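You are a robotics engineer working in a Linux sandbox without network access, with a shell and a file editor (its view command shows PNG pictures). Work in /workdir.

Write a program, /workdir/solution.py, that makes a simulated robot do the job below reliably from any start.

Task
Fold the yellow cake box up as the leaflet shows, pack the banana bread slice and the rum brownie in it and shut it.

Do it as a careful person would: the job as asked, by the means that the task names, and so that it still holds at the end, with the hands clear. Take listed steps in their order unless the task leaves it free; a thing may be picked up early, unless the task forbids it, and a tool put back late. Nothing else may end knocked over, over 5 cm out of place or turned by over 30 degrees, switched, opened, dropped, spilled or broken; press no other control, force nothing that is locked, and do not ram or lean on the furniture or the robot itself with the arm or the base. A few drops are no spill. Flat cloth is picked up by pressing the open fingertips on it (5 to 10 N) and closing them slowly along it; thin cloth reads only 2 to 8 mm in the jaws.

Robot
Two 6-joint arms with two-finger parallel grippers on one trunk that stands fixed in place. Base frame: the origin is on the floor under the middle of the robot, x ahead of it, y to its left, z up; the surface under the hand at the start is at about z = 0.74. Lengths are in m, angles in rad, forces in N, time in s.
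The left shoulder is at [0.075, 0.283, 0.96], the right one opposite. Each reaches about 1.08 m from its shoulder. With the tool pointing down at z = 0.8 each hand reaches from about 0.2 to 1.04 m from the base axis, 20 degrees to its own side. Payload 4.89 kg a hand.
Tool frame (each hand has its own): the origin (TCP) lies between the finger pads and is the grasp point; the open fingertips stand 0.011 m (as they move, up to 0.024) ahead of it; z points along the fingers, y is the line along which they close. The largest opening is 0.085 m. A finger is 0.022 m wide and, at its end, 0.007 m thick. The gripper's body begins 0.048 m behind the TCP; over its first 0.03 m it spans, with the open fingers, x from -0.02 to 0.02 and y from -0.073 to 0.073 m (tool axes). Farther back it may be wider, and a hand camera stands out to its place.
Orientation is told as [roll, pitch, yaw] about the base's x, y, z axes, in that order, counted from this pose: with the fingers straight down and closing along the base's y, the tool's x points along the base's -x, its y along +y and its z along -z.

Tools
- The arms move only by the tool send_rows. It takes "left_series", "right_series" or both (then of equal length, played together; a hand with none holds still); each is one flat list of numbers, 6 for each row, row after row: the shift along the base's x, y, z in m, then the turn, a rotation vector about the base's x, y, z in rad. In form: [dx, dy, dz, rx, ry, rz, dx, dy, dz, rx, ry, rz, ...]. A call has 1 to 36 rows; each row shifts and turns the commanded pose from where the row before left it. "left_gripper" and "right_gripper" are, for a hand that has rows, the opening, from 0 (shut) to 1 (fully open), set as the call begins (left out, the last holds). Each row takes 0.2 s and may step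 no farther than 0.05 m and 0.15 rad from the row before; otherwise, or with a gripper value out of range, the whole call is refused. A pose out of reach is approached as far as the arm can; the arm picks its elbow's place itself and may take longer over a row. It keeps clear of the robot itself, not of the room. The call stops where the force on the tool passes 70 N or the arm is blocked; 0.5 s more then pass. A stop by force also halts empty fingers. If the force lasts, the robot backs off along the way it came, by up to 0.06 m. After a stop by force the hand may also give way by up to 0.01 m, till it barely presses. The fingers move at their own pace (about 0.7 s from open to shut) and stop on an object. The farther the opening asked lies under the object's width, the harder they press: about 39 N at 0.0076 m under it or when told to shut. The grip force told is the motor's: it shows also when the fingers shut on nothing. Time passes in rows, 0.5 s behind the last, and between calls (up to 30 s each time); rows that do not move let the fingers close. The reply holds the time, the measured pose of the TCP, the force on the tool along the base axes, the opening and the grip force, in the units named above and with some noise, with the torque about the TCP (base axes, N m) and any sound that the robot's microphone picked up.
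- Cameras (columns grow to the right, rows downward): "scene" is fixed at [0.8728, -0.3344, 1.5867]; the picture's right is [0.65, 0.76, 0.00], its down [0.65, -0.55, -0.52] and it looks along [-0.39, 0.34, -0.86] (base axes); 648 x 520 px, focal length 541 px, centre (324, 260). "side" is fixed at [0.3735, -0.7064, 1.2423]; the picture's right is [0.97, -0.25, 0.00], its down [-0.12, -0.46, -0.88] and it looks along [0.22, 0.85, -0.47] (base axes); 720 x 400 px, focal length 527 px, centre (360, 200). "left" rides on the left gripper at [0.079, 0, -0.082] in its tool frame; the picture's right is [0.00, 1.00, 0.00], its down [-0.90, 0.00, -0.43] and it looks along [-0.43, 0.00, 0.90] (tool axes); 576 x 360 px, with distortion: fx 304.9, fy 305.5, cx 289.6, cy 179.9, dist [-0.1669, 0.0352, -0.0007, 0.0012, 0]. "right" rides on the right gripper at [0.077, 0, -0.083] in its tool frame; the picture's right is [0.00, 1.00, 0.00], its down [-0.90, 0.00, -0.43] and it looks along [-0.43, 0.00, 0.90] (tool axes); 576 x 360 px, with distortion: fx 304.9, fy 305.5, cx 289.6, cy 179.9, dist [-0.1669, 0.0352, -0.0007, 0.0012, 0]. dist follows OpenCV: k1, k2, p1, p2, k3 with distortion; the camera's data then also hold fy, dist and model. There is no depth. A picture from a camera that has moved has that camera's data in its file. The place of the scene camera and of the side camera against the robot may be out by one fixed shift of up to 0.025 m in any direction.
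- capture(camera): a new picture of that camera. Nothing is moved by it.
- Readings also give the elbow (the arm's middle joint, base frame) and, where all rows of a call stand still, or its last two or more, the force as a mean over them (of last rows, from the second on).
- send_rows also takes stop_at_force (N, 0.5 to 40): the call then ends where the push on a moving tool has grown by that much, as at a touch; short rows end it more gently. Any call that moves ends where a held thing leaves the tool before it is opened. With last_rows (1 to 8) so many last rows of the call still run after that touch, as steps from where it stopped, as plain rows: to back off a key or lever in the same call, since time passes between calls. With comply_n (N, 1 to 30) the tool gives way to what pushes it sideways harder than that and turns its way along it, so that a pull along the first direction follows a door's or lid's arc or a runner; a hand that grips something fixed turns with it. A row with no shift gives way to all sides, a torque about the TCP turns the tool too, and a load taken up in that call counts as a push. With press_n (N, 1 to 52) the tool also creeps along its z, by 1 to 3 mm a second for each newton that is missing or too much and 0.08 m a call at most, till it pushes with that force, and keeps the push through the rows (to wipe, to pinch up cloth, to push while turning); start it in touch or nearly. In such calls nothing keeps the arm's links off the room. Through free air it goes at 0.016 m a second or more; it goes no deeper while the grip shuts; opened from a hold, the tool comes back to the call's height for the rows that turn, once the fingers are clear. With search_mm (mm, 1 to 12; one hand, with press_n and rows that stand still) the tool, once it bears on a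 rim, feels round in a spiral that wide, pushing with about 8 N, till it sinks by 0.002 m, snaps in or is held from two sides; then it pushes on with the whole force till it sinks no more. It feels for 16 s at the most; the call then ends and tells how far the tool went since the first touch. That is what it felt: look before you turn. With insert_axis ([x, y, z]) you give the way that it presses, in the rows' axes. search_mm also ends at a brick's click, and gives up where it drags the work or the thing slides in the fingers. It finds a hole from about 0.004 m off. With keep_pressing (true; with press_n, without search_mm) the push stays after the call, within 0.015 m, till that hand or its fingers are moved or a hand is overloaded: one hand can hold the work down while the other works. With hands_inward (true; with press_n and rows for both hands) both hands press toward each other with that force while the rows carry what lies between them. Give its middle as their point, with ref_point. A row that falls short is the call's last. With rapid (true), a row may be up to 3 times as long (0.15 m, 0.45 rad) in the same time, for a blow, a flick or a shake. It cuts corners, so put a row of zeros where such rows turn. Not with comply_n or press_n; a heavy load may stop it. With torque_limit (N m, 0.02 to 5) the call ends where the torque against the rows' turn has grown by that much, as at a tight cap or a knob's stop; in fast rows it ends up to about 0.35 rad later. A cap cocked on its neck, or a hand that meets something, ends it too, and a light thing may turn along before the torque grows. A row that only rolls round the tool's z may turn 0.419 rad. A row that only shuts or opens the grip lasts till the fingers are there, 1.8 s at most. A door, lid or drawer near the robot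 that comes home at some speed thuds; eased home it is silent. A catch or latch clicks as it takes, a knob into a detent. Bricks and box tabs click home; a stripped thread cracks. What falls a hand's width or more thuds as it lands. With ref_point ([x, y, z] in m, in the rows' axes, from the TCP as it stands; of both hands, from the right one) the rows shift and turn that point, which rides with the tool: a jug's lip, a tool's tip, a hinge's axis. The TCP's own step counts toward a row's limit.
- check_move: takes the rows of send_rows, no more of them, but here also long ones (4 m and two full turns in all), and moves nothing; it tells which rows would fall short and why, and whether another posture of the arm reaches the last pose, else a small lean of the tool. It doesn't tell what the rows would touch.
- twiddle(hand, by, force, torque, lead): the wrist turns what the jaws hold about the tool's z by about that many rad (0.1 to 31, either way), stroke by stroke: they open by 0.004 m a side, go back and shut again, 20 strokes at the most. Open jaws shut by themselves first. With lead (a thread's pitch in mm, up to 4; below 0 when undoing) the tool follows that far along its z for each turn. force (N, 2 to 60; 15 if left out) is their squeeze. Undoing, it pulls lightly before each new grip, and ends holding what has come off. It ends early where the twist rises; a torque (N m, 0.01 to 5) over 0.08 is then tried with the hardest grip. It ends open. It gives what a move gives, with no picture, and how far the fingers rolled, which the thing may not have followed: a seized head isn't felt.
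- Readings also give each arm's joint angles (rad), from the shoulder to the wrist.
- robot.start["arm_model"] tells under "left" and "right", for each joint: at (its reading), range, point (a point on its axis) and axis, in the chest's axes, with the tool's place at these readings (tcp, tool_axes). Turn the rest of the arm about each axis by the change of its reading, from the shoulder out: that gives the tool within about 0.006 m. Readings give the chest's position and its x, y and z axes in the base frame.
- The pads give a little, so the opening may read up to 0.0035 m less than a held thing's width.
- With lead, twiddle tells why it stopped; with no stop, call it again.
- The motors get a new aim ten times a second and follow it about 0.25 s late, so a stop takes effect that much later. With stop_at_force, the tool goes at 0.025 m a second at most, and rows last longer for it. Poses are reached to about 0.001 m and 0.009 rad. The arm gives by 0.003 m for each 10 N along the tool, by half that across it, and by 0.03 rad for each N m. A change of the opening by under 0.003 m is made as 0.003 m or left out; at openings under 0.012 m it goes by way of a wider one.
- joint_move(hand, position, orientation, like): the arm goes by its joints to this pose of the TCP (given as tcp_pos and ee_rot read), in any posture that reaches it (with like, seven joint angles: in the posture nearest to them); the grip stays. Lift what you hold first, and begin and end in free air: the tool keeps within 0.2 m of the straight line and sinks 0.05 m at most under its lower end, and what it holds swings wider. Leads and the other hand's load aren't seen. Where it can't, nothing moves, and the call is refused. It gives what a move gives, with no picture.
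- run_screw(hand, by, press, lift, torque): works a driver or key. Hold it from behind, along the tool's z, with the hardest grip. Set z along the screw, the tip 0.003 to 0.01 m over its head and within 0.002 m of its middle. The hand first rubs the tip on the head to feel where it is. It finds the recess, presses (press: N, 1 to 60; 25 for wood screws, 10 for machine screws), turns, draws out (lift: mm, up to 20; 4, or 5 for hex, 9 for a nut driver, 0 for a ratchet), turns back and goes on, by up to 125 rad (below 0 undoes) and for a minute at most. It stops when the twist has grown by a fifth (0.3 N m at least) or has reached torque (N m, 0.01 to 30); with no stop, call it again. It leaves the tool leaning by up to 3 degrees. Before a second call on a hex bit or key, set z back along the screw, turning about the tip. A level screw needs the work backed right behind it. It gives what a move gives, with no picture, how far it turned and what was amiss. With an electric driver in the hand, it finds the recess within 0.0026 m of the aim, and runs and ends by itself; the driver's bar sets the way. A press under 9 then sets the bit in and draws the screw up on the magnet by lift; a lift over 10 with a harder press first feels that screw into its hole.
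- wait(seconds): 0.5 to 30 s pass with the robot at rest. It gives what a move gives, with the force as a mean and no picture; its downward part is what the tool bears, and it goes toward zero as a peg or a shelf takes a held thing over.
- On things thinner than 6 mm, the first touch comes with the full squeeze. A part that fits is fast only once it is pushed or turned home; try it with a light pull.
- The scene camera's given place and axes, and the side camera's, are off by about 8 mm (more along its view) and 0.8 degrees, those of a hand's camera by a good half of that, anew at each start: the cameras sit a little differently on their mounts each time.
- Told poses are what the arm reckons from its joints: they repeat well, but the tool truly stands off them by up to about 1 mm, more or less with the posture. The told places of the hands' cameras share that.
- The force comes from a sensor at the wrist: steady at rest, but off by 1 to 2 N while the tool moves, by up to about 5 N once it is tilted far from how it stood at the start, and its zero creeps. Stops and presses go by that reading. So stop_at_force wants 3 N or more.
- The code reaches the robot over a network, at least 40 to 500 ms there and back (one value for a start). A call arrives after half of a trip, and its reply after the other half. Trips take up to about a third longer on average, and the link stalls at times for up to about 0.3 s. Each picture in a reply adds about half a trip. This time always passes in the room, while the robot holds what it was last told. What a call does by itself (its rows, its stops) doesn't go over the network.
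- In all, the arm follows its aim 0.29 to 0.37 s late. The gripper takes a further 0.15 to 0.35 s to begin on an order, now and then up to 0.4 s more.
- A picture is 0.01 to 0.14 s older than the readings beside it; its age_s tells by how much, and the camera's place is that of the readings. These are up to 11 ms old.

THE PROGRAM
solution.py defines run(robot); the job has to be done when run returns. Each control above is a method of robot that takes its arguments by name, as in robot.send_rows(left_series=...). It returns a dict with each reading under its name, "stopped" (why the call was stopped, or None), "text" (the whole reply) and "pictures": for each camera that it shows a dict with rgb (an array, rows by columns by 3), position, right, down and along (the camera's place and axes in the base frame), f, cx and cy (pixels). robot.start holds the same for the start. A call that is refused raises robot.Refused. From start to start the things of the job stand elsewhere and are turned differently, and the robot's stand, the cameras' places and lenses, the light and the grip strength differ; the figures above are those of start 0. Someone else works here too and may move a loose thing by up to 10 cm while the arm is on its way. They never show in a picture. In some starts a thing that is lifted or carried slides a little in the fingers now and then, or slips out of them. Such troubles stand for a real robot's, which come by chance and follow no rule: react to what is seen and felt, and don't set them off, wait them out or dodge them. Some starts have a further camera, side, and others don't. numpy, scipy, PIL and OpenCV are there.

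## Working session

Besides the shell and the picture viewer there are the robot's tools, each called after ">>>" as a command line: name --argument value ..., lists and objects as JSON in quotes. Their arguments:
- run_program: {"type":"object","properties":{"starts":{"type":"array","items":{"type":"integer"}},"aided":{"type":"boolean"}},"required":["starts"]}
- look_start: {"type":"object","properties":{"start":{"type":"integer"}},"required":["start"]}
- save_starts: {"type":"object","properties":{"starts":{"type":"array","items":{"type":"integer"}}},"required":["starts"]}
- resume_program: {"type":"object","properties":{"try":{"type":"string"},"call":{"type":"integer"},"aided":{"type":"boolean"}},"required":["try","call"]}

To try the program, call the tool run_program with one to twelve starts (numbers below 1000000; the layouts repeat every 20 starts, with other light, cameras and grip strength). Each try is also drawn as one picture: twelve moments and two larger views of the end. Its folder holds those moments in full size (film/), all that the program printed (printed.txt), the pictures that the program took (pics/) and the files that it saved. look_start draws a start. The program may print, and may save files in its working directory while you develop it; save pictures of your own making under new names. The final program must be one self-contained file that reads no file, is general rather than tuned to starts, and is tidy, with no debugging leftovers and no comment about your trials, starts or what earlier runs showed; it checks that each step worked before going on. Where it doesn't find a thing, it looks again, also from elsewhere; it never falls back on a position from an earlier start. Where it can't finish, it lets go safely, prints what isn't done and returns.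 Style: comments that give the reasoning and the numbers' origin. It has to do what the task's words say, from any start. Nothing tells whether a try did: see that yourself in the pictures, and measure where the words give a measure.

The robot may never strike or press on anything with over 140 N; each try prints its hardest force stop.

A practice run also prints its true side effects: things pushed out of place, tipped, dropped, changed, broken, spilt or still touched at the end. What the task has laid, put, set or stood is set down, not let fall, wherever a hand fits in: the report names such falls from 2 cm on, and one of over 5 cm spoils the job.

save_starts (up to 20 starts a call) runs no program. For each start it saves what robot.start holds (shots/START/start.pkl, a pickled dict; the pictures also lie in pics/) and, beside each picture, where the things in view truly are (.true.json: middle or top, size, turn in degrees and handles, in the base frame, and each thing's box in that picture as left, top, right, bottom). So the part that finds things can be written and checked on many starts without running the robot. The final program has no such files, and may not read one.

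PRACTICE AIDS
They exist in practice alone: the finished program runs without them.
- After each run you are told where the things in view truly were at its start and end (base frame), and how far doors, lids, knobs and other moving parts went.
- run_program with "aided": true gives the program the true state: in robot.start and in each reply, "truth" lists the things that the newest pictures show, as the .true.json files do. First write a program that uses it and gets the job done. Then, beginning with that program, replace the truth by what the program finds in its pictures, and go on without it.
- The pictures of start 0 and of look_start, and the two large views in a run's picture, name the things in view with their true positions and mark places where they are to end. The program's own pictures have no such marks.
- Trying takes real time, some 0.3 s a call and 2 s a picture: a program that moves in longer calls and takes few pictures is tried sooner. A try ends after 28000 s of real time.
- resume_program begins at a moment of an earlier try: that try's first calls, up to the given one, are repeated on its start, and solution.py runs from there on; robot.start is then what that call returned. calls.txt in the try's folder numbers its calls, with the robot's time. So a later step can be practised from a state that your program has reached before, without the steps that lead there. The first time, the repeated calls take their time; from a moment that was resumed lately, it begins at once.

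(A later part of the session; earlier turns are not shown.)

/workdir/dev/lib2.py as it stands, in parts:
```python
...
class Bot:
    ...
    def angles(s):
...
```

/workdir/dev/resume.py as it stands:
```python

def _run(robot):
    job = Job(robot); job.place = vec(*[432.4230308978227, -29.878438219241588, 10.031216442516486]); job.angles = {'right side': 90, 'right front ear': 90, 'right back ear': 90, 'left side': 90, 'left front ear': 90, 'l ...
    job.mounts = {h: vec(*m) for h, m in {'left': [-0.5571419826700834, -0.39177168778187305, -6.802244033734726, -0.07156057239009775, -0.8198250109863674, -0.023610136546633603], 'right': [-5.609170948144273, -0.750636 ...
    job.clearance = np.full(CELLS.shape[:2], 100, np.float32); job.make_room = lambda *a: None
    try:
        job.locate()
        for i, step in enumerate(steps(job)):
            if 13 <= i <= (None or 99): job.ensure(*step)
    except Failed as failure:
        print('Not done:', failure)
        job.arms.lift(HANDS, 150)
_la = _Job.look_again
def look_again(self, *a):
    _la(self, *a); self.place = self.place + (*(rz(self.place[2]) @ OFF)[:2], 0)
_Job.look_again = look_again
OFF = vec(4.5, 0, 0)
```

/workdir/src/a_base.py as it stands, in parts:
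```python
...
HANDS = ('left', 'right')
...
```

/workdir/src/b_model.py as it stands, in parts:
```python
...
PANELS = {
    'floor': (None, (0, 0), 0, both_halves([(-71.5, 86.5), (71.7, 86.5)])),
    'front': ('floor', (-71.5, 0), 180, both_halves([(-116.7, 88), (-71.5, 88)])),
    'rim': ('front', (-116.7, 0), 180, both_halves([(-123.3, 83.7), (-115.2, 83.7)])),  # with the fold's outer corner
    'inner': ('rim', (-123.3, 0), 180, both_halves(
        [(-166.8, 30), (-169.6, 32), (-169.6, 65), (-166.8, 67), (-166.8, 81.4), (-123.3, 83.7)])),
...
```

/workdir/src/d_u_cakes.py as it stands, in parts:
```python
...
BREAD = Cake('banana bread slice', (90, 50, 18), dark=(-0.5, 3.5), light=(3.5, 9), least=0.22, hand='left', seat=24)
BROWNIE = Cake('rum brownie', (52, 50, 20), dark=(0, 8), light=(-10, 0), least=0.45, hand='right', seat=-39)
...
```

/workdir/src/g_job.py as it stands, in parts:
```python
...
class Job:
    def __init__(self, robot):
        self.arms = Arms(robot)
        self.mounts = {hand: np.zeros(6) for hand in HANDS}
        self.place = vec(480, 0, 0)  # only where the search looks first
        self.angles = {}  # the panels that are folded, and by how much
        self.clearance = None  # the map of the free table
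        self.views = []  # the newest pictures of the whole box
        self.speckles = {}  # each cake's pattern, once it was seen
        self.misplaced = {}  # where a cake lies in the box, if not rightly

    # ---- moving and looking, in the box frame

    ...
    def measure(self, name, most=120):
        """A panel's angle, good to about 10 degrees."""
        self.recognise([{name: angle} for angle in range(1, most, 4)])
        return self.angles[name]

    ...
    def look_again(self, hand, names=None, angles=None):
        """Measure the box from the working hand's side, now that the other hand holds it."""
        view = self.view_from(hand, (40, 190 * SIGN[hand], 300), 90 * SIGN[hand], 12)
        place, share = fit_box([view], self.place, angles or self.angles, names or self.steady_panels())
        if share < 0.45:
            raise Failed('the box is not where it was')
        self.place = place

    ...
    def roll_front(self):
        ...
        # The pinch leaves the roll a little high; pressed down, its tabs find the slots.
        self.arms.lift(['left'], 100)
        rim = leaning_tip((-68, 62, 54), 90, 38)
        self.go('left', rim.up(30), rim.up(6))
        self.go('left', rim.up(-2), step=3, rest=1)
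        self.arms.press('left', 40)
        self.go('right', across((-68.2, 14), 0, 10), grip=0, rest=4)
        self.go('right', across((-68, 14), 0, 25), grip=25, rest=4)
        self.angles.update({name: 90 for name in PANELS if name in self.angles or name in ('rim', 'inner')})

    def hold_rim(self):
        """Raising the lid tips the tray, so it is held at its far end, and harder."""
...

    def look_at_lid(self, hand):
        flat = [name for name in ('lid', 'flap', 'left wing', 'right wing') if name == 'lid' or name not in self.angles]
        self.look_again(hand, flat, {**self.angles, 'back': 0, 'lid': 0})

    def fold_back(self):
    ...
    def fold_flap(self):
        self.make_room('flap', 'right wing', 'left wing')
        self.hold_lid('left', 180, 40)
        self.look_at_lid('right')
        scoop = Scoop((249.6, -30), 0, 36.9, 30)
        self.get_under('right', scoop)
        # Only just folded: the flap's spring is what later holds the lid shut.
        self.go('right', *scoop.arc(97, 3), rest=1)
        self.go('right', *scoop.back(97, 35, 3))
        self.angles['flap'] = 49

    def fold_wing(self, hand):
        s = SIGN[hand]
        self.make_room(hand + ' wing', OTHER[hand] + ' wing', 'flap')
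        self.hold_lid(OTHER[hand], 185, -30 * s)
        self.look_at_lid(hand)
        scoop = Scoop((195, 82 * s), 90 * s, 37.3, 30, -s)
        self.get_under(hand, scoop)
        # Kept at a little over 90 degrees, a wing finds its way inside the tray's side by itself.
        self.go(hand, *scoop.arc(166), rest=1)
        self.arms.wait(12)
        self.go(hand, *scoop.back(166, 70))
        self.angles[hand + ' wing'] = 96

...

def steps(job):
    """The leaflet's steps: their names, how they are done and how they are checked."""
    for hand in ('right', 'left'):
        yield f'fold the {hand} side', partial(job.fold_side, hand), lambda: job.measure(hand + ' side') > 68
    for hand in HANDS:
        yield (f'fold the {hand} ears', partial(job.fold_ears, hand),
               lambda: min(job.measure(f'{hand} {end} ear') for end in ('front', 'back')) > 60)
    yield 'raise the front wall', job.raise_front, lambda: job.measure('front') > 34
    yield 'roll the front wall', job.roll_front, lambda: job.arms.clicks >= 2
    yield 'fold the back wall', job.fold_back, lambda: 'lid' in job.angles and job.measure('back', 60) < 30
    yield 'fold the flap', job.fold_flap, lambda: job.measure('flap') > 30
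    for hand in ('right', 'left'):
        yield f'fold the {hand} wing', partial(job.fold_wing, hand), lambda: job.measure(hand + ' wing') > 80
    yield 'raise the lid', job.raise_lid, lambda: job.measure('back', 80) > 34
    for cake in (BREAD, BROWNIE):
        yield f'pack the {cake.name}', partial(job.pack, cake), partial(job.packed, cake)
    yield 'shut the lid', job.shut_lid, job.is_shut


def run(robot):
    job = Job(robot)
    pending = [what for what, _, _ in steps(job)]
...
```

```bash
cd /workdir && cat src/c_view.py src/d_table.py src/d_u_cakes.py src/f_shapes.py
```

```text
# ---------------------------------------------------------------- pictures

class View:
    """A picture with its camera. mount = the camera's true shift (mm) and turn (degrees) from
    its told place, in its own axes."""

    def __init__(self, picture, mount):
        self.picture = picture
        self.mount = mount
        self.rgb = picture['rgb'].astype(np.float32)
        self.axes = np.array([picture[k] for k in ('right', 'down', 'along')], float)
        self.told = np.asarray(picture['position'], float) * 1000
        r, g, b = cv2.split(cv2.GaussianBlur(self.rgb, (0, 0), 0.7))
        # Shading cancels in this ratio: the card reads 0.75 to 1.1, the wood 0.25 to 0.55.
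        self.yellow = 3 * (g - b) / (r + g + b + 20)
        self.usable = self.inside(np.indices(g.shape[::-1]).T)
        card = np.clip((self.yellow - 0.58) * 7, 0, 1)
        self.shade = card * (0.4 + g / np.percentile(g[card >= card.max()], 80))  # 0 off the card, 1.4 at its lightest

    def eye(self):
        return self.told + self.mount[:3] @ self.axes

    def project(self, points, mount=None):
        mount = self.mount if mount is None else mount
        p = self.picture
        d = ((points - self.told) @ self.axes.T - mount[:3]) @ turn(mount[3:], 1)
        depth = np.maximum(d[..., 2], 1.0)
        x, y = d[..., 0] / depth, d[..., 1] / depth
        k1, k2, p1, p2, k3 = p.get('dist', (0, 0, 0, 0, 0))
        r2 = x * x + y * y
        k = 1 + r2 * (k1 + r2 * (k2 + r2 * k3))
        x, y = x * k + 2 * p1 * x * y + p2 * (r2 + 2 * x * x), y * k + p1 * (r2 + 2 * y * y) + 2 * p2 * x * y
        return np.clip(np.stack([p['f'] * x + p['cx'], p.get('fy', p['f']) * y + p['cy']], -1) - 0.5, -3000, 3000)

    def inside(self, pixels, margin=2):
        """Which pixels are in the picture and clear of the corners where the hand's own open fingers show."""
        size = vec(*self.rgb.shape[1::-1])
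        slopes = (pixels - (self.picture['cx'], self.picture['cy'])) / self.picture['f']
        fingers = (np.abs(slopes[..., 0]) > 0.3) & (slopes[..., 1] > 0.13)
        return np.all((pixels >= margin) & (pixels <= size - 1 - margin), -1) & ~fingers

    def cover(self, place, angles):
        """The mask of the pixels that the box covers."""
        return paint(self.rgb.shape[:2], map(self.project, faces(place, angles)))

    def flatten(self, image, points):
        """The image's values at these points of the room, and which of them the picture shows."""
        pixels = self.project(points)
        return sample(image, pixels), self.inside(pixels)


def paint(shape, polygons):
    mask = np.zeros(shape, np.uint8)
    for polygon in polygons:
        cv2.fillPoly(mask, [np.round(polygon * 16).astype(np.int32)], 1, shift=4)
    return mask


def sample(image, pixels):
    pixels = pixels.astype(np.float32)
    return cv2.remap(image, pixels[..., 0], pixels[..., 1], cv2.INTER_LINEAR)


def card_edges(view, place, angles, names, reach):
    """Find the named panels' edges where they stand against something that isn't card.

    Returns, for each point that was found within reach pixels: the point in the box frame, the
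    pixel of the edge and the edge's normal in the picture; and how many were looked for.
    """
    points, beside, along = [], [], []
    for name in names:
        p, n = rim_samples(name)
        lower, upper = folded(name, p - (0, 0, CARD), angles), folded(name, p, angles)
        facing = np.sum((view.eye() - on_table(place, upper)) * ((upper - lower) @ rz(place[2]).T), 1) > 0
        p[~facing, 2] = 0
        points.append(folded(name, p, angles))
        beside.append(folded(name, p + n, angles))
        along.append(folded(name, p + np.cross(n, (0, 0, 1)), angles))
    points = np.concatenate(points)
    pixels, beside, along = (view.project(on_table(place, q))
                             for q in (points, np.concatenate(beside), np.concatenate(along)))
    normals = (along - pixels)[:, ::-1] * (1, -1)
    normals *= np.sign(np.sum(normals * (beside - pixels), 1))[:, None]
    normals /= np.maximum(np.linalg.norm(normals, axis=1), 1e-9)[:, None]
    outward = pixels[:, None] + vec(3.5, 6, 8)[:, None] * normals[:, None]
    clear = view.inside(outward).all(1) & view.inside(pixels - 6 * normals)
    clear &= sample(view.cover(place, angles), outward).max(1) == 0
    points, pixels, normals = points[clear], pixels[clear], normals[clear]
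    if not len(points):
        return points, pixels, normals, 0
    steps = np.arange(-reach - 5, reach + 5.01, 0.5)
    sideways = vec(-1.5, 0, 1.5)[:, None, None, None] * (normals[:, ::-1] * (1, -1))[:, None]
    lines = pixels[:, None] + steps[:, None] * normals[:, None] + sideways
    yellow = np.mean([sample(view.yellow, line) for line in lines], 0)
    colour = np.mean([sample(view.rgb, line) for line in lines], 0)
    drop = yellow[:, 6:-14] - yellow[:, 14:-6]
    found, edges = [], []
    for i, k in enumerate(drop.argmax(1) + 10):
        if drop[i, k - 10] < 0.18 or yellow[i, k - 9:k - 4].mean() < 0.65:
            continue
        # Unlike the ratio, this difference is linear across a blurred edge: its half height is the edge.
        card, ground = colour[i, k - 9:k - 5].mean(0), colour[i, k + 6:k + 10].mean(0)
        ratio = min((ground[1] + 6) / (ground[2] + 4), 2.2)
        level = (colour[i, k - 6:k + 7] - ground) @ (0, 1, -ratio)
        full = (card - ground) @ (0, 1, -ratio)
        if full > 15 and view.inside(lines[1, i, k + 10]):
            found.append(i)
            edges.append(steps[k - 6] - 0.25 + 0.5 * np.clip(level / full, 0, 1).sum())
    return points[found], pixels[found] + normals[found] * vec(*edges)[:, None], normals[found], len(points)


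def fit_box(views, place, angles, names, reaches=(12, 6, 3), mounts=()):
    """Refine the box's place by its edges, and with it the given camera mounts (in place).

    Returns the place and the share of the edge points that agree with it within a pixel.
    """
    spread = np.tile((5, 5, 5, 0.6, 0.6, 0.6), len(mounts))  # the told accuracy of a mount
    share = 0.0
    for reach in reaches:
        edges = [card_edges(view, place, angles, names, reach) for view in views]
        if sum(len(e[0]) for e in edges) < 12:
            return place, 0.0

        def misfit(x):
            trial = {id(m): x[3 + 6 * i:9 + 6 * i] for i, m in enumerate(mounts)}
            errors = [np.sum((view.project(on_table(x, points), trial.get(id(view.mount))) - pixels) * normals, 1)
                      for view, (points, pixels, normals, _) in zip(views, edges)]
            return np.concatenate(errors + [0.5 * x[3:] / spread])

        result = least_squares(misfit, np.concatenate([place, *mounts]), loss='cauchy',
                               f_scale=reach / 6, x_scale='jac', max_nfev=15)
        place = result.x[:3]
        for i, mount in enumerate(mounts):
            mount[:] = result.x[3 + 6 * i:9 + 6 * i]
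        share = (np.sum(np.abs(result.fun) < 1.0) - len(spread)) / sum(e[3] for e in edges)
    return place, share


def mismatch(view, place, angles):
    """How badly the picture suits a box folded by these angles: each panel should show as one even
    shade of card, and there should be no card outside them."""
    polygons = list(faces(place, angles))
    labels = np.zeros(view.shade.shape, np.uint8)
    eye = view.eye()
    # Painted from the back: what lies flat first, then by distance.
    for i in sorted(range(len(polygons)), key=lambda i: (polygons[i][:, 2].max() > TABLE + 4,
                                                         -np.linalg.norm(polygons[i].mean(0) - eye))):
        cv2.fillPoly(labels, [np.round(view.project(polygons[i]) * 16).astype(np.int32)], 1 + i // 2, shift=4)
    labels, shade = labels[view.usable], view.shade[view.usable]
    even = np.maximum(np.bincount(labels, shade) / np.maximum(np.bincount(labels), 1), 0.7)
    even[0] = 0
    return np.sum((shade - even[labels]) ** 2)
# ---------------------------------------------------------------- the table from above

CELL = 3.0
CORNER = vec(90, -540)  # the map's first cell; rows run along x, columns along y
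CELLS = np.dstack([*np.mgrid[90:1050:CELL, -540:540:CELL], np.full((320, 360), TABLE)])


def disc(radius):
    size = 2 * round(radius / CELL) + 1
    return cv2.getStructuringElement(cv2.MORPH_ELLIPSE, (size, size))


def search_box(views, place, angles, yaws):
    """The place, anywhere on the table and at one of the yaws, where the box best covers the yellow."""
    maps = []
    for view in views:
        yellow, seen = view.flatten(view.yellow, CELLS)
        maps.append(np.clip((yellow - 0.65) * 8, -1, 1) * seen)
    best, found = -np.inf, place
    for yaw in yaws:
        score = 0
        for view, yellow in zip(views, maps):
            eye = view.eye()
            cast = (eye + (face - eye) * (eye[2] - TABLE) / (eye[2] - face[:, 2:])
                    for face in faces((*place[:2], yaw), angles))
            shape = paint((241, 241), ((face[:, 1::-1] - place[1::-1]) / CELL + 120 for face in cast))
            pattern = 2.0 * shape - cv2.dilate(shape, disc(24))
            score = score + cv2.filter2D(yellow, -1, pattern, borderType=cv2.BORDER_CONSTANT)
        if score.max() > best:
            best, found = score.max(), vec(*CELLS.reshape(-1, 3)[score.argmax(), :2], yaw)
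    return found


def clearance_map(views, place, angles):
    """For each cell, its distance from the nearest thing or from the table's edge (below 0 inside them)."""
    under = paint(CELLS.shape[:2], ((face[:, 1::-1] - CORNER[::-1]) / CELL for face in faces(place, angles)))
    around = cv2.dilate(under, disc(45)) > cv2.dilate(under, disc(9))
    looks = []
    for view in views:
        colour, seen = view.flatten(cv2.GaussianBlur(view.rgb, (0, 0), 0.8), CELLS)
        seen &= view.flatten(view.cover(place, angles), CELLS)[0] == 0
        if np.sum(seen & around) > 200:
            light = colour.sum(2) + 20
            look = np.dstack([light, (colour[..., 0] - colour[..., 2]) / light])
            looks.append(np.where(seen[..., None], look / np.median(look[seen & around], 0), np.inf))
    looks = np.sort(looks, 0)
    count = np.isfinite(looks[..., 0]).sum(0)
    light = np.take_along_axis(looks[..., 0], count[None] * 6 // 10, 0)[0]
    warmth = np.take_along_axis(looks[..., 1], count[None] * 3 // 10, 0)[0]
    # Against the wood round the box, the room's floor has under 0.6 of the light, and the boards and
    # the leaflet under 0.6 of the warmth. Shadows are dark and warm, so the quantiles lean away from them.
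    free = (count > 0) & (light > 0.62) & (warmth > 0.76) | (cv2.dilate(under, disc(3)) > 0)
    free = cv2.morphologyEx(free.astype(np.uint8), cv2.MORPH_CLOSE, disc(3))
    labels = cv2.connectedComponents(cv2.morphologyEx(free, cv2.MORPH_OPEN, disc(12)))[1]
    free = (labels == labels[under > 0].max()).astype(np.uint8)
    return CELL * (cv2.distanceTransform(free, cv2.DIST_L2, 5) - cv2.distanceTransform(1 - free, cv2.DIST_L2, 5))


def crowding(clearance, places, points, margin):
    """For each place of the box, how far the worst of its points is short of the margin."""
    places = np.atleast_2d(places)
    spin = np.exp(1j * np.radians(places[:, 2:]))
    spots = (places[:, :1] + 1j * places[:, 1:2] + spin * (points[:, :2] @ (1, 1j)) - CORNER @ (1, 1j)) / CELL
    return np.maximum(margin - sample(clearance, np.stack([spots.imag, spots.real], -1)).min(1), 0)


class Need:
    """What a step needs: free table under these points of the box frame, and the box's x in a range.
    Farther to a side or more askew than these ranges, one arm's elbow would meet the other's wrist."""

    Y_RANGE, YAW_RANGE = (-100, 45), (-11, 14)

    def __init__(self, x_range, *lines):
        self.x_range = x_range
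        self.points = np.concatenate([np.linspace(a, b, 7) for a, b in lines] or [np.zeros((1, 2))])

    def shortfall(self, clearance, places, footprint, margin):
        places = np.atleast_2d(places)
        x, y, yaw = places.T
        out_of_reach = sum(np.maximum(np.abs(value - (low + high) / 2) - (high - low) / 2 + margin * share, 0)
                           for value, (low, high), share in ((x, self.x_range, 1), (y, self.Y_RANGE, 1), (yaw, self.YAW_RANGE, 0.3)))
        return out_of_reach + crowding(clearance, places, np.concatenate([self.points, footprint]), margin)


def choose_place(clearance, place, footprint, needs):
    """The place for the box that suits the first need best, then the later ones, and is near."""
    best = []
    for yaw in {place[2], *np.arange(-9.0, 13.0, 3.0)}:
        places = vec(*place[:2], yaw) + np.mgrid[-180:181:4, -120:121:4, :1].reshape(3, -1).T
        cost = 10 * needs[0].shortfall(clearance, places, footprint, 5)
        cost += needs[0].shortfall(clearance, places, footprint, 14)
        for need in needs[1:]:
            cost += 0.3 * np.minimum(need.shortfall(clearance, places, footprint[::4], 10), 15)
        cost += 0.02 * np.linalg.norm((places - place) * (1, 1, 3), axis=1)
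        best += [(cost[i], *places[i]) for i in cost.argsort()[:60]]
    cost, places = np.array(best)[:, 0], np.array(best)[:, 1:]
    now = crowding(clearance, place, footprint, 2)
    for share in np.linspace(0.15, 0.9, 6):
        cost += 5 * np.maximum(crowding(clearance, place + share * (places - place), footprint, 2) - now, 0)
    return places[cost.argmin()]
# ---------------------------------------------------------------- the cakes

BOARD = 8  # the cake boards' height
GRAIN = 0.7  # what a pixel covers in a close look


def peak(score):
    """Where the score is highest, in cells from its middle."""
    return np.subtract(np.unravel_index(score.argmax(), score.shape), np.array(score.shape) // 2)


class Cake:
    """A cake, known by a step from dark to light on all four sides: the bread's crust against its
    crumb, the brownie against whatever it lies on. The bands count inward from the outline."""

    def __init__(self, name, size, dark, light, least, hand, seat):
        self.name, self.size, self.dark, self.light, self.least = name, vec(*size), dark, light, least
        self.hand, self.seat = hand, seat  # the side where it is looked for first, and its y in the box

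    def patterns(self, yaw, cell):
        """For each side its light band less its dark band, and last the cake's middle."""
        half = int(np.hypot(*self.size[:2]) / 2 / cell) + int(10 / cell)
        c, s = cos_sin(yaw)
        x, y = np.mgrid[-half:half + 1, -half:half + 1] * cell
        u, v = (c * x + s * y, self.size[0] / 2), (c * y - s * x, self.size[1] / 2)
        for (out, depth), (along, width) in ((u, v), (v, u)):
            for sign in (1, -1):
                light, dark = (np.clip(np.minimum(depth - sign * out - a, b - depth + sign * out) / cell + 0.5, 0, 1)
                               * (np.abs(along) < width - 7) for a, b in (self.light, self.dark))
                yield light / light.sum() - dark / dark.sum()
        middle = (np.abs(u[0]) < u[1] - 8) & (np.abs(v[0]) < v[1] - 8)
        yield middle / middle.sum()

    def find(self, view, near, reach, ground):
        """The cake's place (x, y, yaw) by its outline, within reach of near; None if it isn't there."""
        close = reach < 100
        cell, swing = (1.0, 2) if close else (2.0, 6)
        half = int((reach + np.hypot(*self.size[:2]) / 2 + 10) / cell) + 1
        x, y = np.mgrid[-half:half + 1, -half:half + 1] * cell
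        spots = np.dstack([near[0] + x, near[1] + y, np.full(x.shape, TABLE + ground + self.size[2])])
        colour, seen = view.flatten(cv2.GaussianBlur(view.rgb, (0, 0), 0.6), spots)
        shade = np.log(colour[..., 1] + 10)
        yellow = view.flatten(view.yellow, spots)[0]
        redness = np.where(seen & (close | (yellow < 0.75)), np.log(colour[..., 0] + 10) - shade, -0.3).astype(np.float32)
        if self.light[0] < 0:
            # A white sheen lightens the brownie, so blue counts against it. Shaded card is as dark, but has no blue.
            shade = np.log(np.maximum(colour[..., 1] - 0.4 * colour[..., 2], 0) + 10)
            if ground == CARD:
                shade = yellow - 0.5 * np.log(colour[..., 2] + 5)
        best, found = self.least, None
        for yaw in range(0, 180, swing):
            *steps, red = (cv2.matchTemplate(image, pattern.astype(np.float32), cv2.TM_CCORR)
                           for image, pattern in zip([shade] * 4 + [redness], self.patterns(yaw, cell)))
            # Both cakes are brown, unlike the card, the boards, the paper and the fingers.
            score = np.where((red > 0.12) & (np.min(steps, 0) > self.least / 2), np.mean(steps, 0), 0)
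            if score.max() > best:
                best, found = score.max(), vec(*(near[:2] + cell * peak(score)), yaw)
        return found if found is None or not close or self.speckled(view, found, ground) else None

    def top(self, view, spot, ground, margin=0, cell=1.0):
        """The logarithm of the light on the cake's top, if it lay at spot, without its rounded edge."""
        counts = np.round((self.size[:2] / 2 - 6 + margin) / cell)
        x, y = np.meshgrid(*(cell * np.arange(-n, n + 1) for n in counts), indexing='ij')
        colour = view.flatten(view.rgb, on_table(spot, np.dstack([x, y, np.full(x.shape, ground + self.size[2])])))[0]
        return np.log(colour[..., :2].mean(2) + 25)

    def speckled(self, view, spot, ground):
        """The box's walls can look like a cake's outline, but not like its dark seeds or light nuts.
        Those curve the shade in all directions, by 0.035 per square mm or more; card stays under 0.02."""
        shade = cv2.GaussianBlur(self.top(view, spot, ground), (0, 0), 1.1)
        xx, yy, xy = (cv2.Sobel(shade, -1, i, j)[2:-2, 2:-2] / 4 for i, j in ((2, 0), (0, 2), (1, 1)))
        return np.percentile(np.sign(self.light[0]) * (xx + yy) / 2 - np.hypot((xx - yy) / 2, xy), 99) > 0.02

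    def speckles(self, view, spot, ground, margin=0):
        """The pattern of the seeds or nuts, without the smooth shadows and sheen."""
        shade = self.top(view, spot, ground, margin, GRAIN)
        return np.clip(cv2.GaussianBlur(shade, (0, 0), 1.2) - cv2.GaussianBlur(shade, (0, 0), 4), -0.3, 0.3)

    def track(self, speckles, view, near, reach, swing):
        """The cake's place by its speckles, within reach mm and swing degrees of near, on its board
        or lower; None if it isn't there. The same speckles match by 0.7 or more, others by under 0.3."""
        best, found = 0.42, None
        for ground in (BOARD, CARD / 2):
            for yaw in near[2] + np.arange(-swing, swing + 1, 2):
                spot = vec(*near[:2], yaw)
                score = cv2.matchTemplate(self.speckles(view, spot, ground, reach), speckles, cv2.TM_CCOEFF_NORMED)
                if score.max() > best:
                    best, found = score.max(), vec(*on_table(spot, (*GRAIN * peak(score), 0))[:2], yaw)
        return found


BREAD = Cake('banana bread slice', (90, 50, 18), dark=(-0.5, 3.5), light=(3.5, 9), least=0.22, hand='left', seat=24)
BROWNIE = Cake('rum brownie', (52, 50, 20), dark=(0, 8), light=(-10, 0), least=0.45, hand='right', seat=-39)


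def still_held(before, now):
    """Whether the cake's speckles, between the fingers, still show as they did when it was taken.
    They match by about 0.9 then, and by under 0.2 when it is gone."""
    u, v = round(before.picture['cx']), round(before.picture['cy'] + 0.25 * before.picture['f'])
    before, now = (cv2.GaussianBlur(shade, (0, 0), 1.2) - cv2.GaussianBlur(shade, (0, 0), 6)
                   for shade in (np.log(view.rgb[..., 1] + 15) for view in (before, now)))
    return cv2.matchTemplate(now[v - 80:v + 80, u - 55:u + 55], before[v - 35:v + 35, u - 40:u + 40],
                             cv2.TM_CCOEFF_NORMED).max() > 0.4
# ---------------------------------------------------------------- how the fingers meet the card

def leaning_tip(point, heading, lean):
    """The shut fingers press on the point, while the wrist leans out of the other hand's way."""
    return tool_at(point, facing(heading, lean), CAMERA_EDGE)


class Scoop:
    """Poses that get under the edge of a panel that lies flat on the table, and fold it up.

    The open fingers stand side by side on the table along the edge. One is pushed against the
    edge and raises it by friction; the other slips into the gap and carries the panel round.
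    The camera looks at the panel, or stands over it where the hand points away from the robot.
    """

    GAP = 6.0  # twice the card's thickness

    def __init__(self, crease, heading, length, opening, lead=1):
        self.crease, self.heading, self.length = vec(*crease, 0), heading, length
        self.opening, self.lead = opening, lead
        self.half_span = opening / 2 + 3.3
        self.bite = 3.2  # the arm and the holding hand give this much under a push of 10 N
        self.roll = np.degrees(np.arcsin(self.GAP / 2 / self.half_span))

    def pose(self, out, z, lean, roll, yaw, finger):
        """The first (+1) or second (-1) finger's inner edge is that far out from the crease, at
        height z; roll lifts the first finger and yaw puts it ahead."""
        side = finger * self.lead * self.half_span
        axes = rz(self.heading) @ ry(lean) @ rx(self.lead * roll) @ rz(self.lead * yaw) @ facing(0)
        pose = tool_at(self.crease + rz(self.heading) @ (out, side, z), axes, (-11, -side, tip_ahead(self.opening)))
        return Pose(pose.at, axes @ rz(180)) if self.heading == 0 else pose

    def beside(self, gap, z=-0.5):
        """The first finger, that far outside the edge."""
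        return self.pose(self.length + gap, z, -5, -1, 7, 1)

    def slip_under(self):
        out = self.length - self.bite - 0.4
        poses = [self.pose(out, (self.GAP + 0.2) * k - 0.5, -5, (self.roll + 1) * k - 1, 7, 1) for k in np.linspace(0.2, 1, 5)]
        poses += [self.pose(out, self.GAP - 0.3, -5 * k, self.roll, 7 * k, 1) for k in (0.66, 0.33, 0)]
        return poses + [self.pose(out, -0.3, 0, self.roll, -6 * k, -1) for k in (0.33, 0.66, 1)]

    def at(self, angle, most_lean=20):
        """The pose that holds the panel at this angle: first its edge rides on the leaning finger,
        later the fingertip pushes its face."""
        c, s = cos_sin(angle)
        rise = self.length * s - (self.GAP - 1)
        lean = min(most_lean, np.degrees(np.arcsin(np.clip(rise / 26, 0, 1)))) * np.interp(angle, (80, 110), (1, 0.4))
        overlap = np.interp(angle + most_lean, (62, 88), (self.GAP - 1, 11))
        reach = self.length - np.interp(angle + lean, (45, 65), (self.bite, 0))
        out, z = vec(reach * c + 1.5 * s, 1.5 + reach * s - 1.5 * c) - overlap * vec(*cos_sin(max(90 - lean, angle)))
        return self.pose(out, max(z, -0.3), lean, self.roll * np.interp(rise, (2, 14), (1, 0)),
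                         np.interp(rise, (14, 26), (-6, 0)), -1)

    def arc(self, end, most_lean=20):
        """From the gap up to the end angle; the edge rises slowly while it can still slip off."""
        angles = [np.degrees(np.arcsin((self.GAP - 1) / self.length))]
        while angles[-1] < end:
            angles.append(min(end, angles[-1] + np.degrees(np.interp(angles[-1], (20, 50), (2, 4.5)) / self.length)))
        return [self.at(angle, most_lean) for angle in angles[1:]]

    def back(self, start, end, most_lean=20):
        return [self.at(angle, most_lean) for angle in np.linspace(start, end, 9)[1:]]


def behind_ear(hand, end, angle):
    """The shut fingers behind an ear (end = -1 front, +1 back) that is folded by this angle."""
    c, s = cos_sin(angle)
    return tool_at((end * (68.2 + 34 * c + 14 * s), SIGN[hand] * (88 - 34 * s + 14 * c), 14), facing(90 * SIGN[hand]), TIP)


def across(point, lean, opening, finger=0, y=-5):
    """Jaws that close along the box's x, leaning toward the robot. The point (x, z) is that of the
    near fingertip (+1), the far one (-1) or the middle between them."""
    return tool_at((point[0], y, point[1]), ry(-lean) @ facing(-90), (0, finger * opening / 2, tip_ahead(opening)))


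def on_panel(name, x, **angles):
    """The point (x, z) of a panel's outer face that lay at x on the flat blank."""
    return folded(name, (x, 0, 0), angles)[::2]


def fork(front, inner, clear=0, opening=5):
    """The jaws astride the inner wall, 8 mm beyond its crease; inner counts from the flat."""
    point = on_panel('inner', -131.8 - clear, front=front, inner=inner - front) + 1.5 * vec(*cos_sin(90 - inner))
    return across(point, 90 - inner, opening)


def behind_lid(back, lid, flap=0, lean=5, x=238.6, y=-30):
    """The shut fingers, leaning away from the robot, behind the lid near its end. While the lid or
    its flap lean farther than they do, the lid's end or the flap's rides on them instead."""
    up, out = vec(*cos_sin(90 - lean)), vec(*cos_sin(-lean))
    if back + lid >= 90 - lean:
        point = on_panel('lid', x, back=back, lid=lid)
    else:
        end = on_panel('lid', 249.6, back=back, lid=lid)
        point = end - 11 * up + max((on_panel('flap', 286.5, back=back, lid=lid, flap=flap) - end) @ out, 0) * out
    return tool_at((point[0], y, point[1]), facing(180, -lean), CAMERA_EDGE)


CAGE = 56  # the opening that takes the corner between lid and flap
CAGE_Y = -22
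# The near fingertip's x and z and the jaws' lean. While the far finger brings the lid down, the near one
# keeps the flap's edge 5 mm clear of the rim's corner (x = -63.5) till it is past. Then it makes way.
TUCK = ((-73, 113, -9), (-69.3, 100, -2.5), (-64.5, 83, 5), (-54.5, 68, 9), (-53.5, 58, 12), (-54, 54, 10),
        (-59, 54.5, 5), (-65, 55, 1), (-69, 54, -3), (-70, 52, -4.3))


def over_lid(back, lid, x=237.6):
    """The far one of the open fingers does as behind_lid; the near one stands before the flap."""
    if back + lid >= 80:
        point = on_panel('lid', x, back=back, lid=lid)
    else:
        point = on_panel('lid', 249.6, back=back, lid=lid) - 12 * vec(*cos_sin(80))
    return across(point, -10, CAGE, -1, CAGE_Y)


GENTLE = 46.5  # both cakes are 50 mm wide; this holds them with 1 to 2 N


def around(hand, spot, z):
    """Jaws across the cake that lies at spot, the fingertips at z once they hold it. Of the two ways
    round, the one with the camera toward the robot's side is the easier on the wrist."""
    easy = 135 * SIGN[hand]
    heading = (spot[2] - easy + 90) % 180 - 90 + easy
    return tool_at((*spot[:2], TABLE + z), facing(heading), (0, 0, tip_ahead(GENTLE)))
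```

```bash
cd /workdir && cat dev/stress.py dev/tail.py build.sh lg.sh
```

```text
_ensure = _Job.ensure
def ensure(self, what, action, done):
    rng = Spy.rng = getattr(Spy, 'rng', None) or np.random.default_rng(int(abs(self.place[0]) * 10))
    first = [True]; room = self.make_room
    def shove():
        a = rng.uniform(0, 6.28); d = rng.uniform(25, 100); off = vec(d * np.cos(a), d * np.sin(a), rng.uniform(-12, 12))
        self.place = self.place + off; print('SHOVE', what, off, file=self.arms.robot.log)
    def wrap(name):
        f = getattr(_Job, name)
        def g(*a, **k):
            if first[0]: first[0] = False; shove()
            return f(self, *a, **k)
        setattr(self, name, g)
    for n in ('hold', 'hold_lid', 'take'): wrap(n)
    _ensure(self, what, action, done)
_Job.ensure = ensure
SAVE = False


# ================================================================ DEV ONLY
import sys, pickle, traceback
np.set_printoptions(precision=1, suppress=True, linewidth=200)
_run, _Job = run, Job
class Job(_Job):
    def __init__(self, robot):
        _Job.__init__(self, robot); Spy.job = self
    def recognise(self, states):
        _Job.recognise(self, states); print('MEASURE', {k: self.angles[k] for k in states[0]}, file=self.arms.robot.log)
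_fit = fit_box
def fit_box(*a, **k):
    r = _fit(*a, **k); print(f'FIT {r[1]:.2f}', r[0] - a[1], file=Spy.job.arms.robot.log); return r
_held = still_held
class Spy:
    job = None
    def __init__(s, robot):
        s.r = robot; s.start = robot.start; s.Refused = robot.Refused; s.n = 0; s.log = open('log.txt', 'w'); s.last = {}; s.seen = {}; s.T = {}; s.stage = None; s.take(robot.start)
    def take(s, reply):
        out = []
        for t in reply.get('truth', []):
            s.T[t['name']] = t
            if 'now' in t:
                k = ''.join(w[0] for w in t['name'].split()[3:]).upper() + ('d' if t['name'].endswith(' lid') else '')
                if abs(t['now'] - s.seen.get(k, 0)) > 0.9: out.append(k + f"={t['now']:.0f}"); s.seen[k] = t['now']
        for t in reply.get('truth', []):
            if t['name'] in ('banana bread slice', 'rum brownie', 'green cake board', 'white cake board'):
                q = vec(*t['centre']) * 1000; k = t['name']
                if np.abs(q - s.last.get(k, q)).max() > 2.5 or t['tilt'] > 2: out.append(f"{k[:3]}@{in_frame(s.job.place, q).round(0)},{t['yaw'] - s.job.place[2]:.0f},t{t['tilt']}")
                if k not in s.last or np.abs(q - s.last[k]).max() > 2.5: s.last[k] = q
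        b = [t for t in reply.get('truth', []) if t['name'] == 'yellow cake box']
        if b and s.job:
            b = b[0]; p = s.job.place; q = (vec(*b['centre']) * 1000 - (p[0], p[1], 741.5)) @ rz(p[2]); ya = (b['yaw'] + 90 - p[2] + 180) % 360 - 180
            if np.abs(q).max() > 1.6 or abs(ya) > 1 or b['tilt']: out.append(f"box={q.round(0)},{ya:.0f},{b['tilt']}")
        return ' '.join(sorted(out))
    def where(s):
        fr = [f for f in traceback.extract_stack() if f.name not in ('go', 'move', 'send', 'call', 'where', 'wait', 'picture', '<listcomp>', '<module>') and f.filename == run.__code__.co_filename]
        return '/'.join(f.name for f in fr if f.name not in ('run', '_run', 'ensure', '<lambda>')) + f':{fr[-1].lineno}'
    def __getattr__(s, name):
        def call(**kw):
            r = getattr(s.r, name)(**kw); s.n += 1; w = s.where(); j = s.job
            o = f'[{s.n}] {w}'
            if name == 'capture':
                if SAVE: pickle.dump(dict(pic={**r['pictures'][kw['camera']], 'rgb': cv2.imencode('.png', r['pictures'][kw['camera']]['rgb'])[1]}, hand=kw['camera'], truth=r.get('truth'), place=j.place, angles=dict(j.angles), mounts=j.mounts, where=w, seen=dict(s.seen)), open(f'p{s.n:03d}.pkl', 'wb'))
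                o += f' CAP {kw["camera"]} place={j.place}'
            for h in HANDS:
                if h + '_series' in kw:
                    R = Rotation.from_euler('xyz', r[h + '_ee_rot']).as_matrix() @ facing(180)
                    tip = (vec(*r[h + '_tcp_pos']) * 1000 + R[:, 2] * tip_ahead(r[h + '_opening'] * 1000) - (*j.place[:2], TABLE)) @ rz(j.place[2])
                    F = vec(*r.get(h + '_mean force', r[h + '_ft_force'])) @ rz(j.place[2])
                    o += f" {h[0]}({tip[0]:.0f} {tip[1]:.0f} {tip[2]:.1f}) F({F[0]:.0f} {F[1]:.0f} {F[2]:.0f}) w{r[h + '_opening'] * 1000:.0f}/{r[h + '_grip_force']:.1f}"
            if r.get('stopped'): o += ' STOP ' + r['stopped'][:110]
            o += ''.join(' ' + l[:80] for l in r.get('text', '').splitlines() if 'heard' in l)
            if name == 'send_rows': s.text = r['text']
            print(o, '|', s.take(r), file=s.log, flush=True)
            return r
        return call
SAVE = True
def run(robot):
    spy = Spy(robot)
    try: _run(spy)
    finally:
        print(spy.n, 'calls', ' '.join(f'{k}={v:.0f}' for k, v in sorted(spy.seen.items())))
#!/bin/bash
# build.sh dev|final [extra dev file]
cd /workdir
python3 - "$@" <<'PY'
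import sys,glob
s='\n\n'.join(open(f).read().rstrip()+'\n' for f in sorted(glob.glob('src/*.py')))
if sys.argv[1]=='dev':
    s+=open('dev/tail.py').read()+''.join(open(f).read() for f in sys.argv[2:])
compile(s,'solution.py','exec'); open('solution.py','w').write(s); print(len(s.splitlines()),'lines')
PY
#!/bin/bash
# lg.sh run pattern : short log lines
grep -E "$2" /workdir/runs/$1*/log.txt | grep -vE "stand_back|view_from|locate|/hold:" | sed -E 's/make_room\///; s/STOP stopped in row ([0-9]+) \((left|right) hand\): the held thing[^|]*/HT\1 /; s/ \| *$//' | cut -c1-150
```

```bash
cd /workdir && python3 - <<'PY'
p='src/g_job.py'; s=open(p).read()
def rep(a,b,n=1):
    global s
    assert s.count(a)==n,(a,s.count(a)); s=s.replace(a,b)
rep("""        self.misplaced = {}  # where a cake lies in the box, if not rightly
""","""        self.misplaced = {}  # where a cake lies in the box, if not rightly
        self.broke_off = False  # whether the newest attempt at a step ended early
""")
rep('''    def ensure(self, what, action, done):
        """Do a step, and look whether it is done. Each step may be begun anew from wherever it broke off."""
        for _ in range(4):
            try:
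                action()
            except Failed as failure:
                print(f'{what}: {failure}')
''','''    def stands(self, least, *names, most=120):
        """Whether these panels stand at that angle or more. From above, a flat panel is hard to tell
        from one at 30 degrees, so the fold also has to have run to its end."""
        return min([self.measure(name, most) for name in names]) > least and not self.broke_off

    def ensure(self, what, action, done):
        """Do a step, and look whether it is done. Each step may be begun anew from wherever it broke off."""
        for _ in range(4):
            self.broke_off = False
            try:
                action()
            except Failed as failure:
                print(f'{what}: {failure}')
                self.broke_off = True
''')
rep('''    def look_at_lid(self, hand):
        flat = [name for name in ('lid', 'flap', 'left wing', 'right wing') if name == 'lid' or name not in self.angles]
        self.look_again(hand, flat, {**self.angles, 'back': 0, 'lid': 0})
''','''    def look_at_lid(self, hand, panel):
        """Measure the held lid before this panel of it is scooped. One that stands half up needs no fine aim."""
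        if self.angles.get(panel, 0) < 35:
            flat = ['lid'] + [name for name in ('flap', 'left wing', 'right wing') if name == panel or name not in self.angles]
            self.look_again(hand, flat, {**self.angles, **dict.fromkeys(['back'] + flat, 0)})
''')
rep("self.look_at_lid('right')","self.look_at_lid('right', 'flap')")
rep("self.look_at_lid(hand)\n","self.look_at_lid(hand, hand + ' wing')\n")
a=s.index("def steps(job):"); b=s.index("def run(robot):")
s=s[:a]+'''def steps(job):
    """The leaflet's steps: their names, how they are done and how they are checked. The least
    angles lie 10 to 20 degrees under those that the creases keep."""
    for hand in ('right', 'left'):
        yield f'fold the {hand} side', partial(job.fold_side, hand), partial(job.stands, 68, hand + ' side')
    for hand in HANDS:
        yield (f'fold the {hand} ears', partial(job.fold_ears, hand),
               partial(job.stands, 60, hand + ' front ear', hand + ' back ear'))
    yield 'raise the front wall', job.raise_front, partial(job.stands, 34, 'front')
    yield 'roll the front wall', job.roll_front, job.is_rolled
    yield 'fold the back wall', job.fold_back, lambda: not job.broke_off and job.measure('back', 60) < 30
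    yield 'fold the flap', job.fold_flap, partial(job.stands, 38, 'flap')
    for hand in ('right', 'left'):
        yield f'fold the {hand} wing', partial(job.fold_wing, hand), partial(job.stands, 80, hand + ' wing')
    yield 'raise the lid', job.raise_lid, partial(job.stands, 34, 'back', most=80)
    for cake in (BREAD, BROWNIE):
        yield f'pack the {cake.name}', partial(job.pack, cake), partial(job.packed, cake)
    yield 'shut the lid', job.shut_lid, job.is_shut


'''+s[b:]
rep('''        self.angles.update({name: 90 for name in PANELS if name in self.angles or name in ('rim', 'inner')})

''','''        self.angles.update(dict.fromkeys([*self.angles, 'rim', 'inner'], 90))

    def is_rolled(self):
        """Each of the two tabs clicks as it goes home, and then the tray's walls stand square."""
        if self.arms.clicks >= 2:
            self.angles.update(dict.fromkeys([*self.angles, 'rim', 'inner'], 90))
        return self.arms.clicks >= 2

''')
open(p,'w').write(s)
PY
grep -n "is_rolled" -B22 -A8 src/g_job.py | sed -n 1,50p
```

```text
242-        self.go('right', fork(42, 92), grip=45, rest=4)
243-        self.go('right', fork(42, 92, 55))
244-
245-        def push(front, rim, inner, lean):
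246-            return across(on_panel('inner', -157.3, front=front, rim=rim, inner=inner), lean, 45, -1)
247-
248-        self.go('right', push(30, 0, 45, 42).up(40), push(30, 0, 45, 42))
249-        for bend in ((45, 0, 50, 42), (58, 2, 56, 42), (70, 4, 62, 42), (80, 6, 68, 40), (88, 8, 72, 35), (89, 12, 88, 22),
250-                     (89, 25, 90, 8), (89, 33, 90, 3), (89, 42, 90, 0), (89, 50, 90, 0), (89, 60, 90, 0)):
251-            self.go('right', push(*bend), step=5, swing=4, rest=2)
252-        for opening, x, z in ((30, -58, 20), (20, -63, 16), (14, -66, 14)):
253-            self.go('right', across((x, z), 0, opening), grip=opening, step=3, rest=4)
254-        # The pinch leaves the roll a little high; pressed down, its tabs find the slots.
255-        self.arms.lift(['left'], 100)
256-        rim = leaning_tip((-68, 62, 54), 90, 38)
257-        self.go('left', rim.up(30), rim.up(6))
258-        self.go('left', rim.up(-2), step=3, rest=1)
259-        self.arms.press('left', 40)
260-        self.go('right', across((-68.2, 14), 0, 10), grip=0, rest=4)
261-        self.go('right', across((-68, 14), 0, 25), grip=25, rest=4)
262-        self.angles.update(dict.fromkeys([*self.angles, 'rim', 'inner'], 90))
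263-
264:    def is_rolled(self):
265-        """Each of the two tabs clicks as it goes home, and then the tray's walls stand square."""
266-        if self.arms.clicks >= 2:
267-            self.angles.update(dict.fromkeys([*self.angles, 'rim', 'inner'], 90))
268-        return self.arms.clicks >= 2
269-
270-    def hold_rim(self):
271-        """Raising the lid tips the tray, so it is held at its far end, and harder."""
272-        self.hold('left', tool_at((-73, 20, 48.2), rx(-18) @ facing(180, 16), (-6, 4, 24)), 40)
--
452-
453-    def packed(self, cake):
454-        """Whether the cake lies on the box's floor, clear of where the flap and the wings come down."""
455-        spot = self.look_down_on(cake.hand, cake, (0, cake.seat / 2, 0))
456-        if spot is None:
457-            return False
458-        corners = in_frame(self.place, on_table(spot, vec((1, 1, 0), (1, -1, 0), (-1, 1, 0), (-1, -1, 0)) * cake.size / 2))
459-        if np.all(np.abs(corners[:, :2] - (1.5, 0)) < (56, 75)):
460-            return True
461-        self.misplaced[cake] = spot
462-        return False
463-
464-
465-def steps(job):
466-    """The leaflet's steps: their names, how they are done and how they are checked. The least
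467-    angles lie 10 to 20 degrees under those that the creases keep."""
468-    for hand in ('right', 'left'):
469-        yield f'fold the {hand} side', partial(job.fold_side, hand), partial(job.stands, 68, hand + ' side')
```

```bash
cd /workdir && python3 - <<'PY'
p='src/g_job.py'; s=open(p).read()
def rep(a,b,n=1):
    global s
    assert s.count(a)==n,(a,s.count(a)); s=s.replace(a,b)
rep('''        self.angles.update(dict.fromkeys([*self.angles, 'rim', 'inner'], 90))

    def is_rolled(self):
        """Each of the two tabs clicks as it goes home, and then the tray's walls stand square."""
        if self.arms.clicks >= 2:
            self.angles.update(dict.fromkeys([*self.angles, 'rim', 'inner'], 90))
        return self.arms.clicks >= 2

''','\n')
rep('''        # The pinch leaves the roll a little high;''','''        self.angles.update(dict.fromkeys([*self.angles, 'rim', 'inner'], 90))
        # The pinch leaves the roll a little high;''')
rep("job.roll_front, job.is_rolled","job.roll_front, lambda: job.arms.clicks >= 2")
open(p,'w').write(s)
PY
./build.sh dev dev/stress.py; cat dev/mkresume.py; ls runs | tail -12
```

```text
1334 lines
# mkresume.py run call first_step_index [last] -> dev/resume.py (state from the first pickle after the call)
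exec(open('/workdir/dev/ld.py').read())
r,call,first=sys.argv[1],int(sys.argv[2]),int(sys.argv[3]); last=sys.argv[4] if len(sys.argv)>4 else 'None'
f=[f for f in sorted(glob.glob(f'/workdir/runs/{r}*/p*.pkl')) if int(f[-7:-4])>call][0]; d=load(f)
A={k:(round(v) if k in ('back','lid') else d['angles'].get(k,round(v))) for k,v in d['true_angles'].items() if k in d['angles'] or k in('lid',) and 'back' in d['angles']}
open('/workdir/dev/resume.py','w').write(f'''
def _run(robot):
    job = Job(robot); job.place = vec(*{d['place'].tolist()}); job.angles = {A}
    job.mounts = {{h: vec(*m) for h, m in { {h:m.tolist() for h,m in d['mounts'].items()} }.items()}}
    job.clearance = np.full(CELLS.shape[:2], 100, np.float32); job.make_room = lambda *a: None
    try:
        job.locate()
        for i, step in enumerate(steps(job)):
            if {first} <= i <= ({last} or 99): job.ensure(*step)
    except Failed as failure:
        print('Not done:', failure)
        job.arms.lift(HANDS, 150)
''')
print(f,d['where'],A)
059_start9
060_start9
061_start9
062_start9
063_start31
063_start32
063_start34
063_start35
063_start37
063_start38
064_start33
064_start36
```

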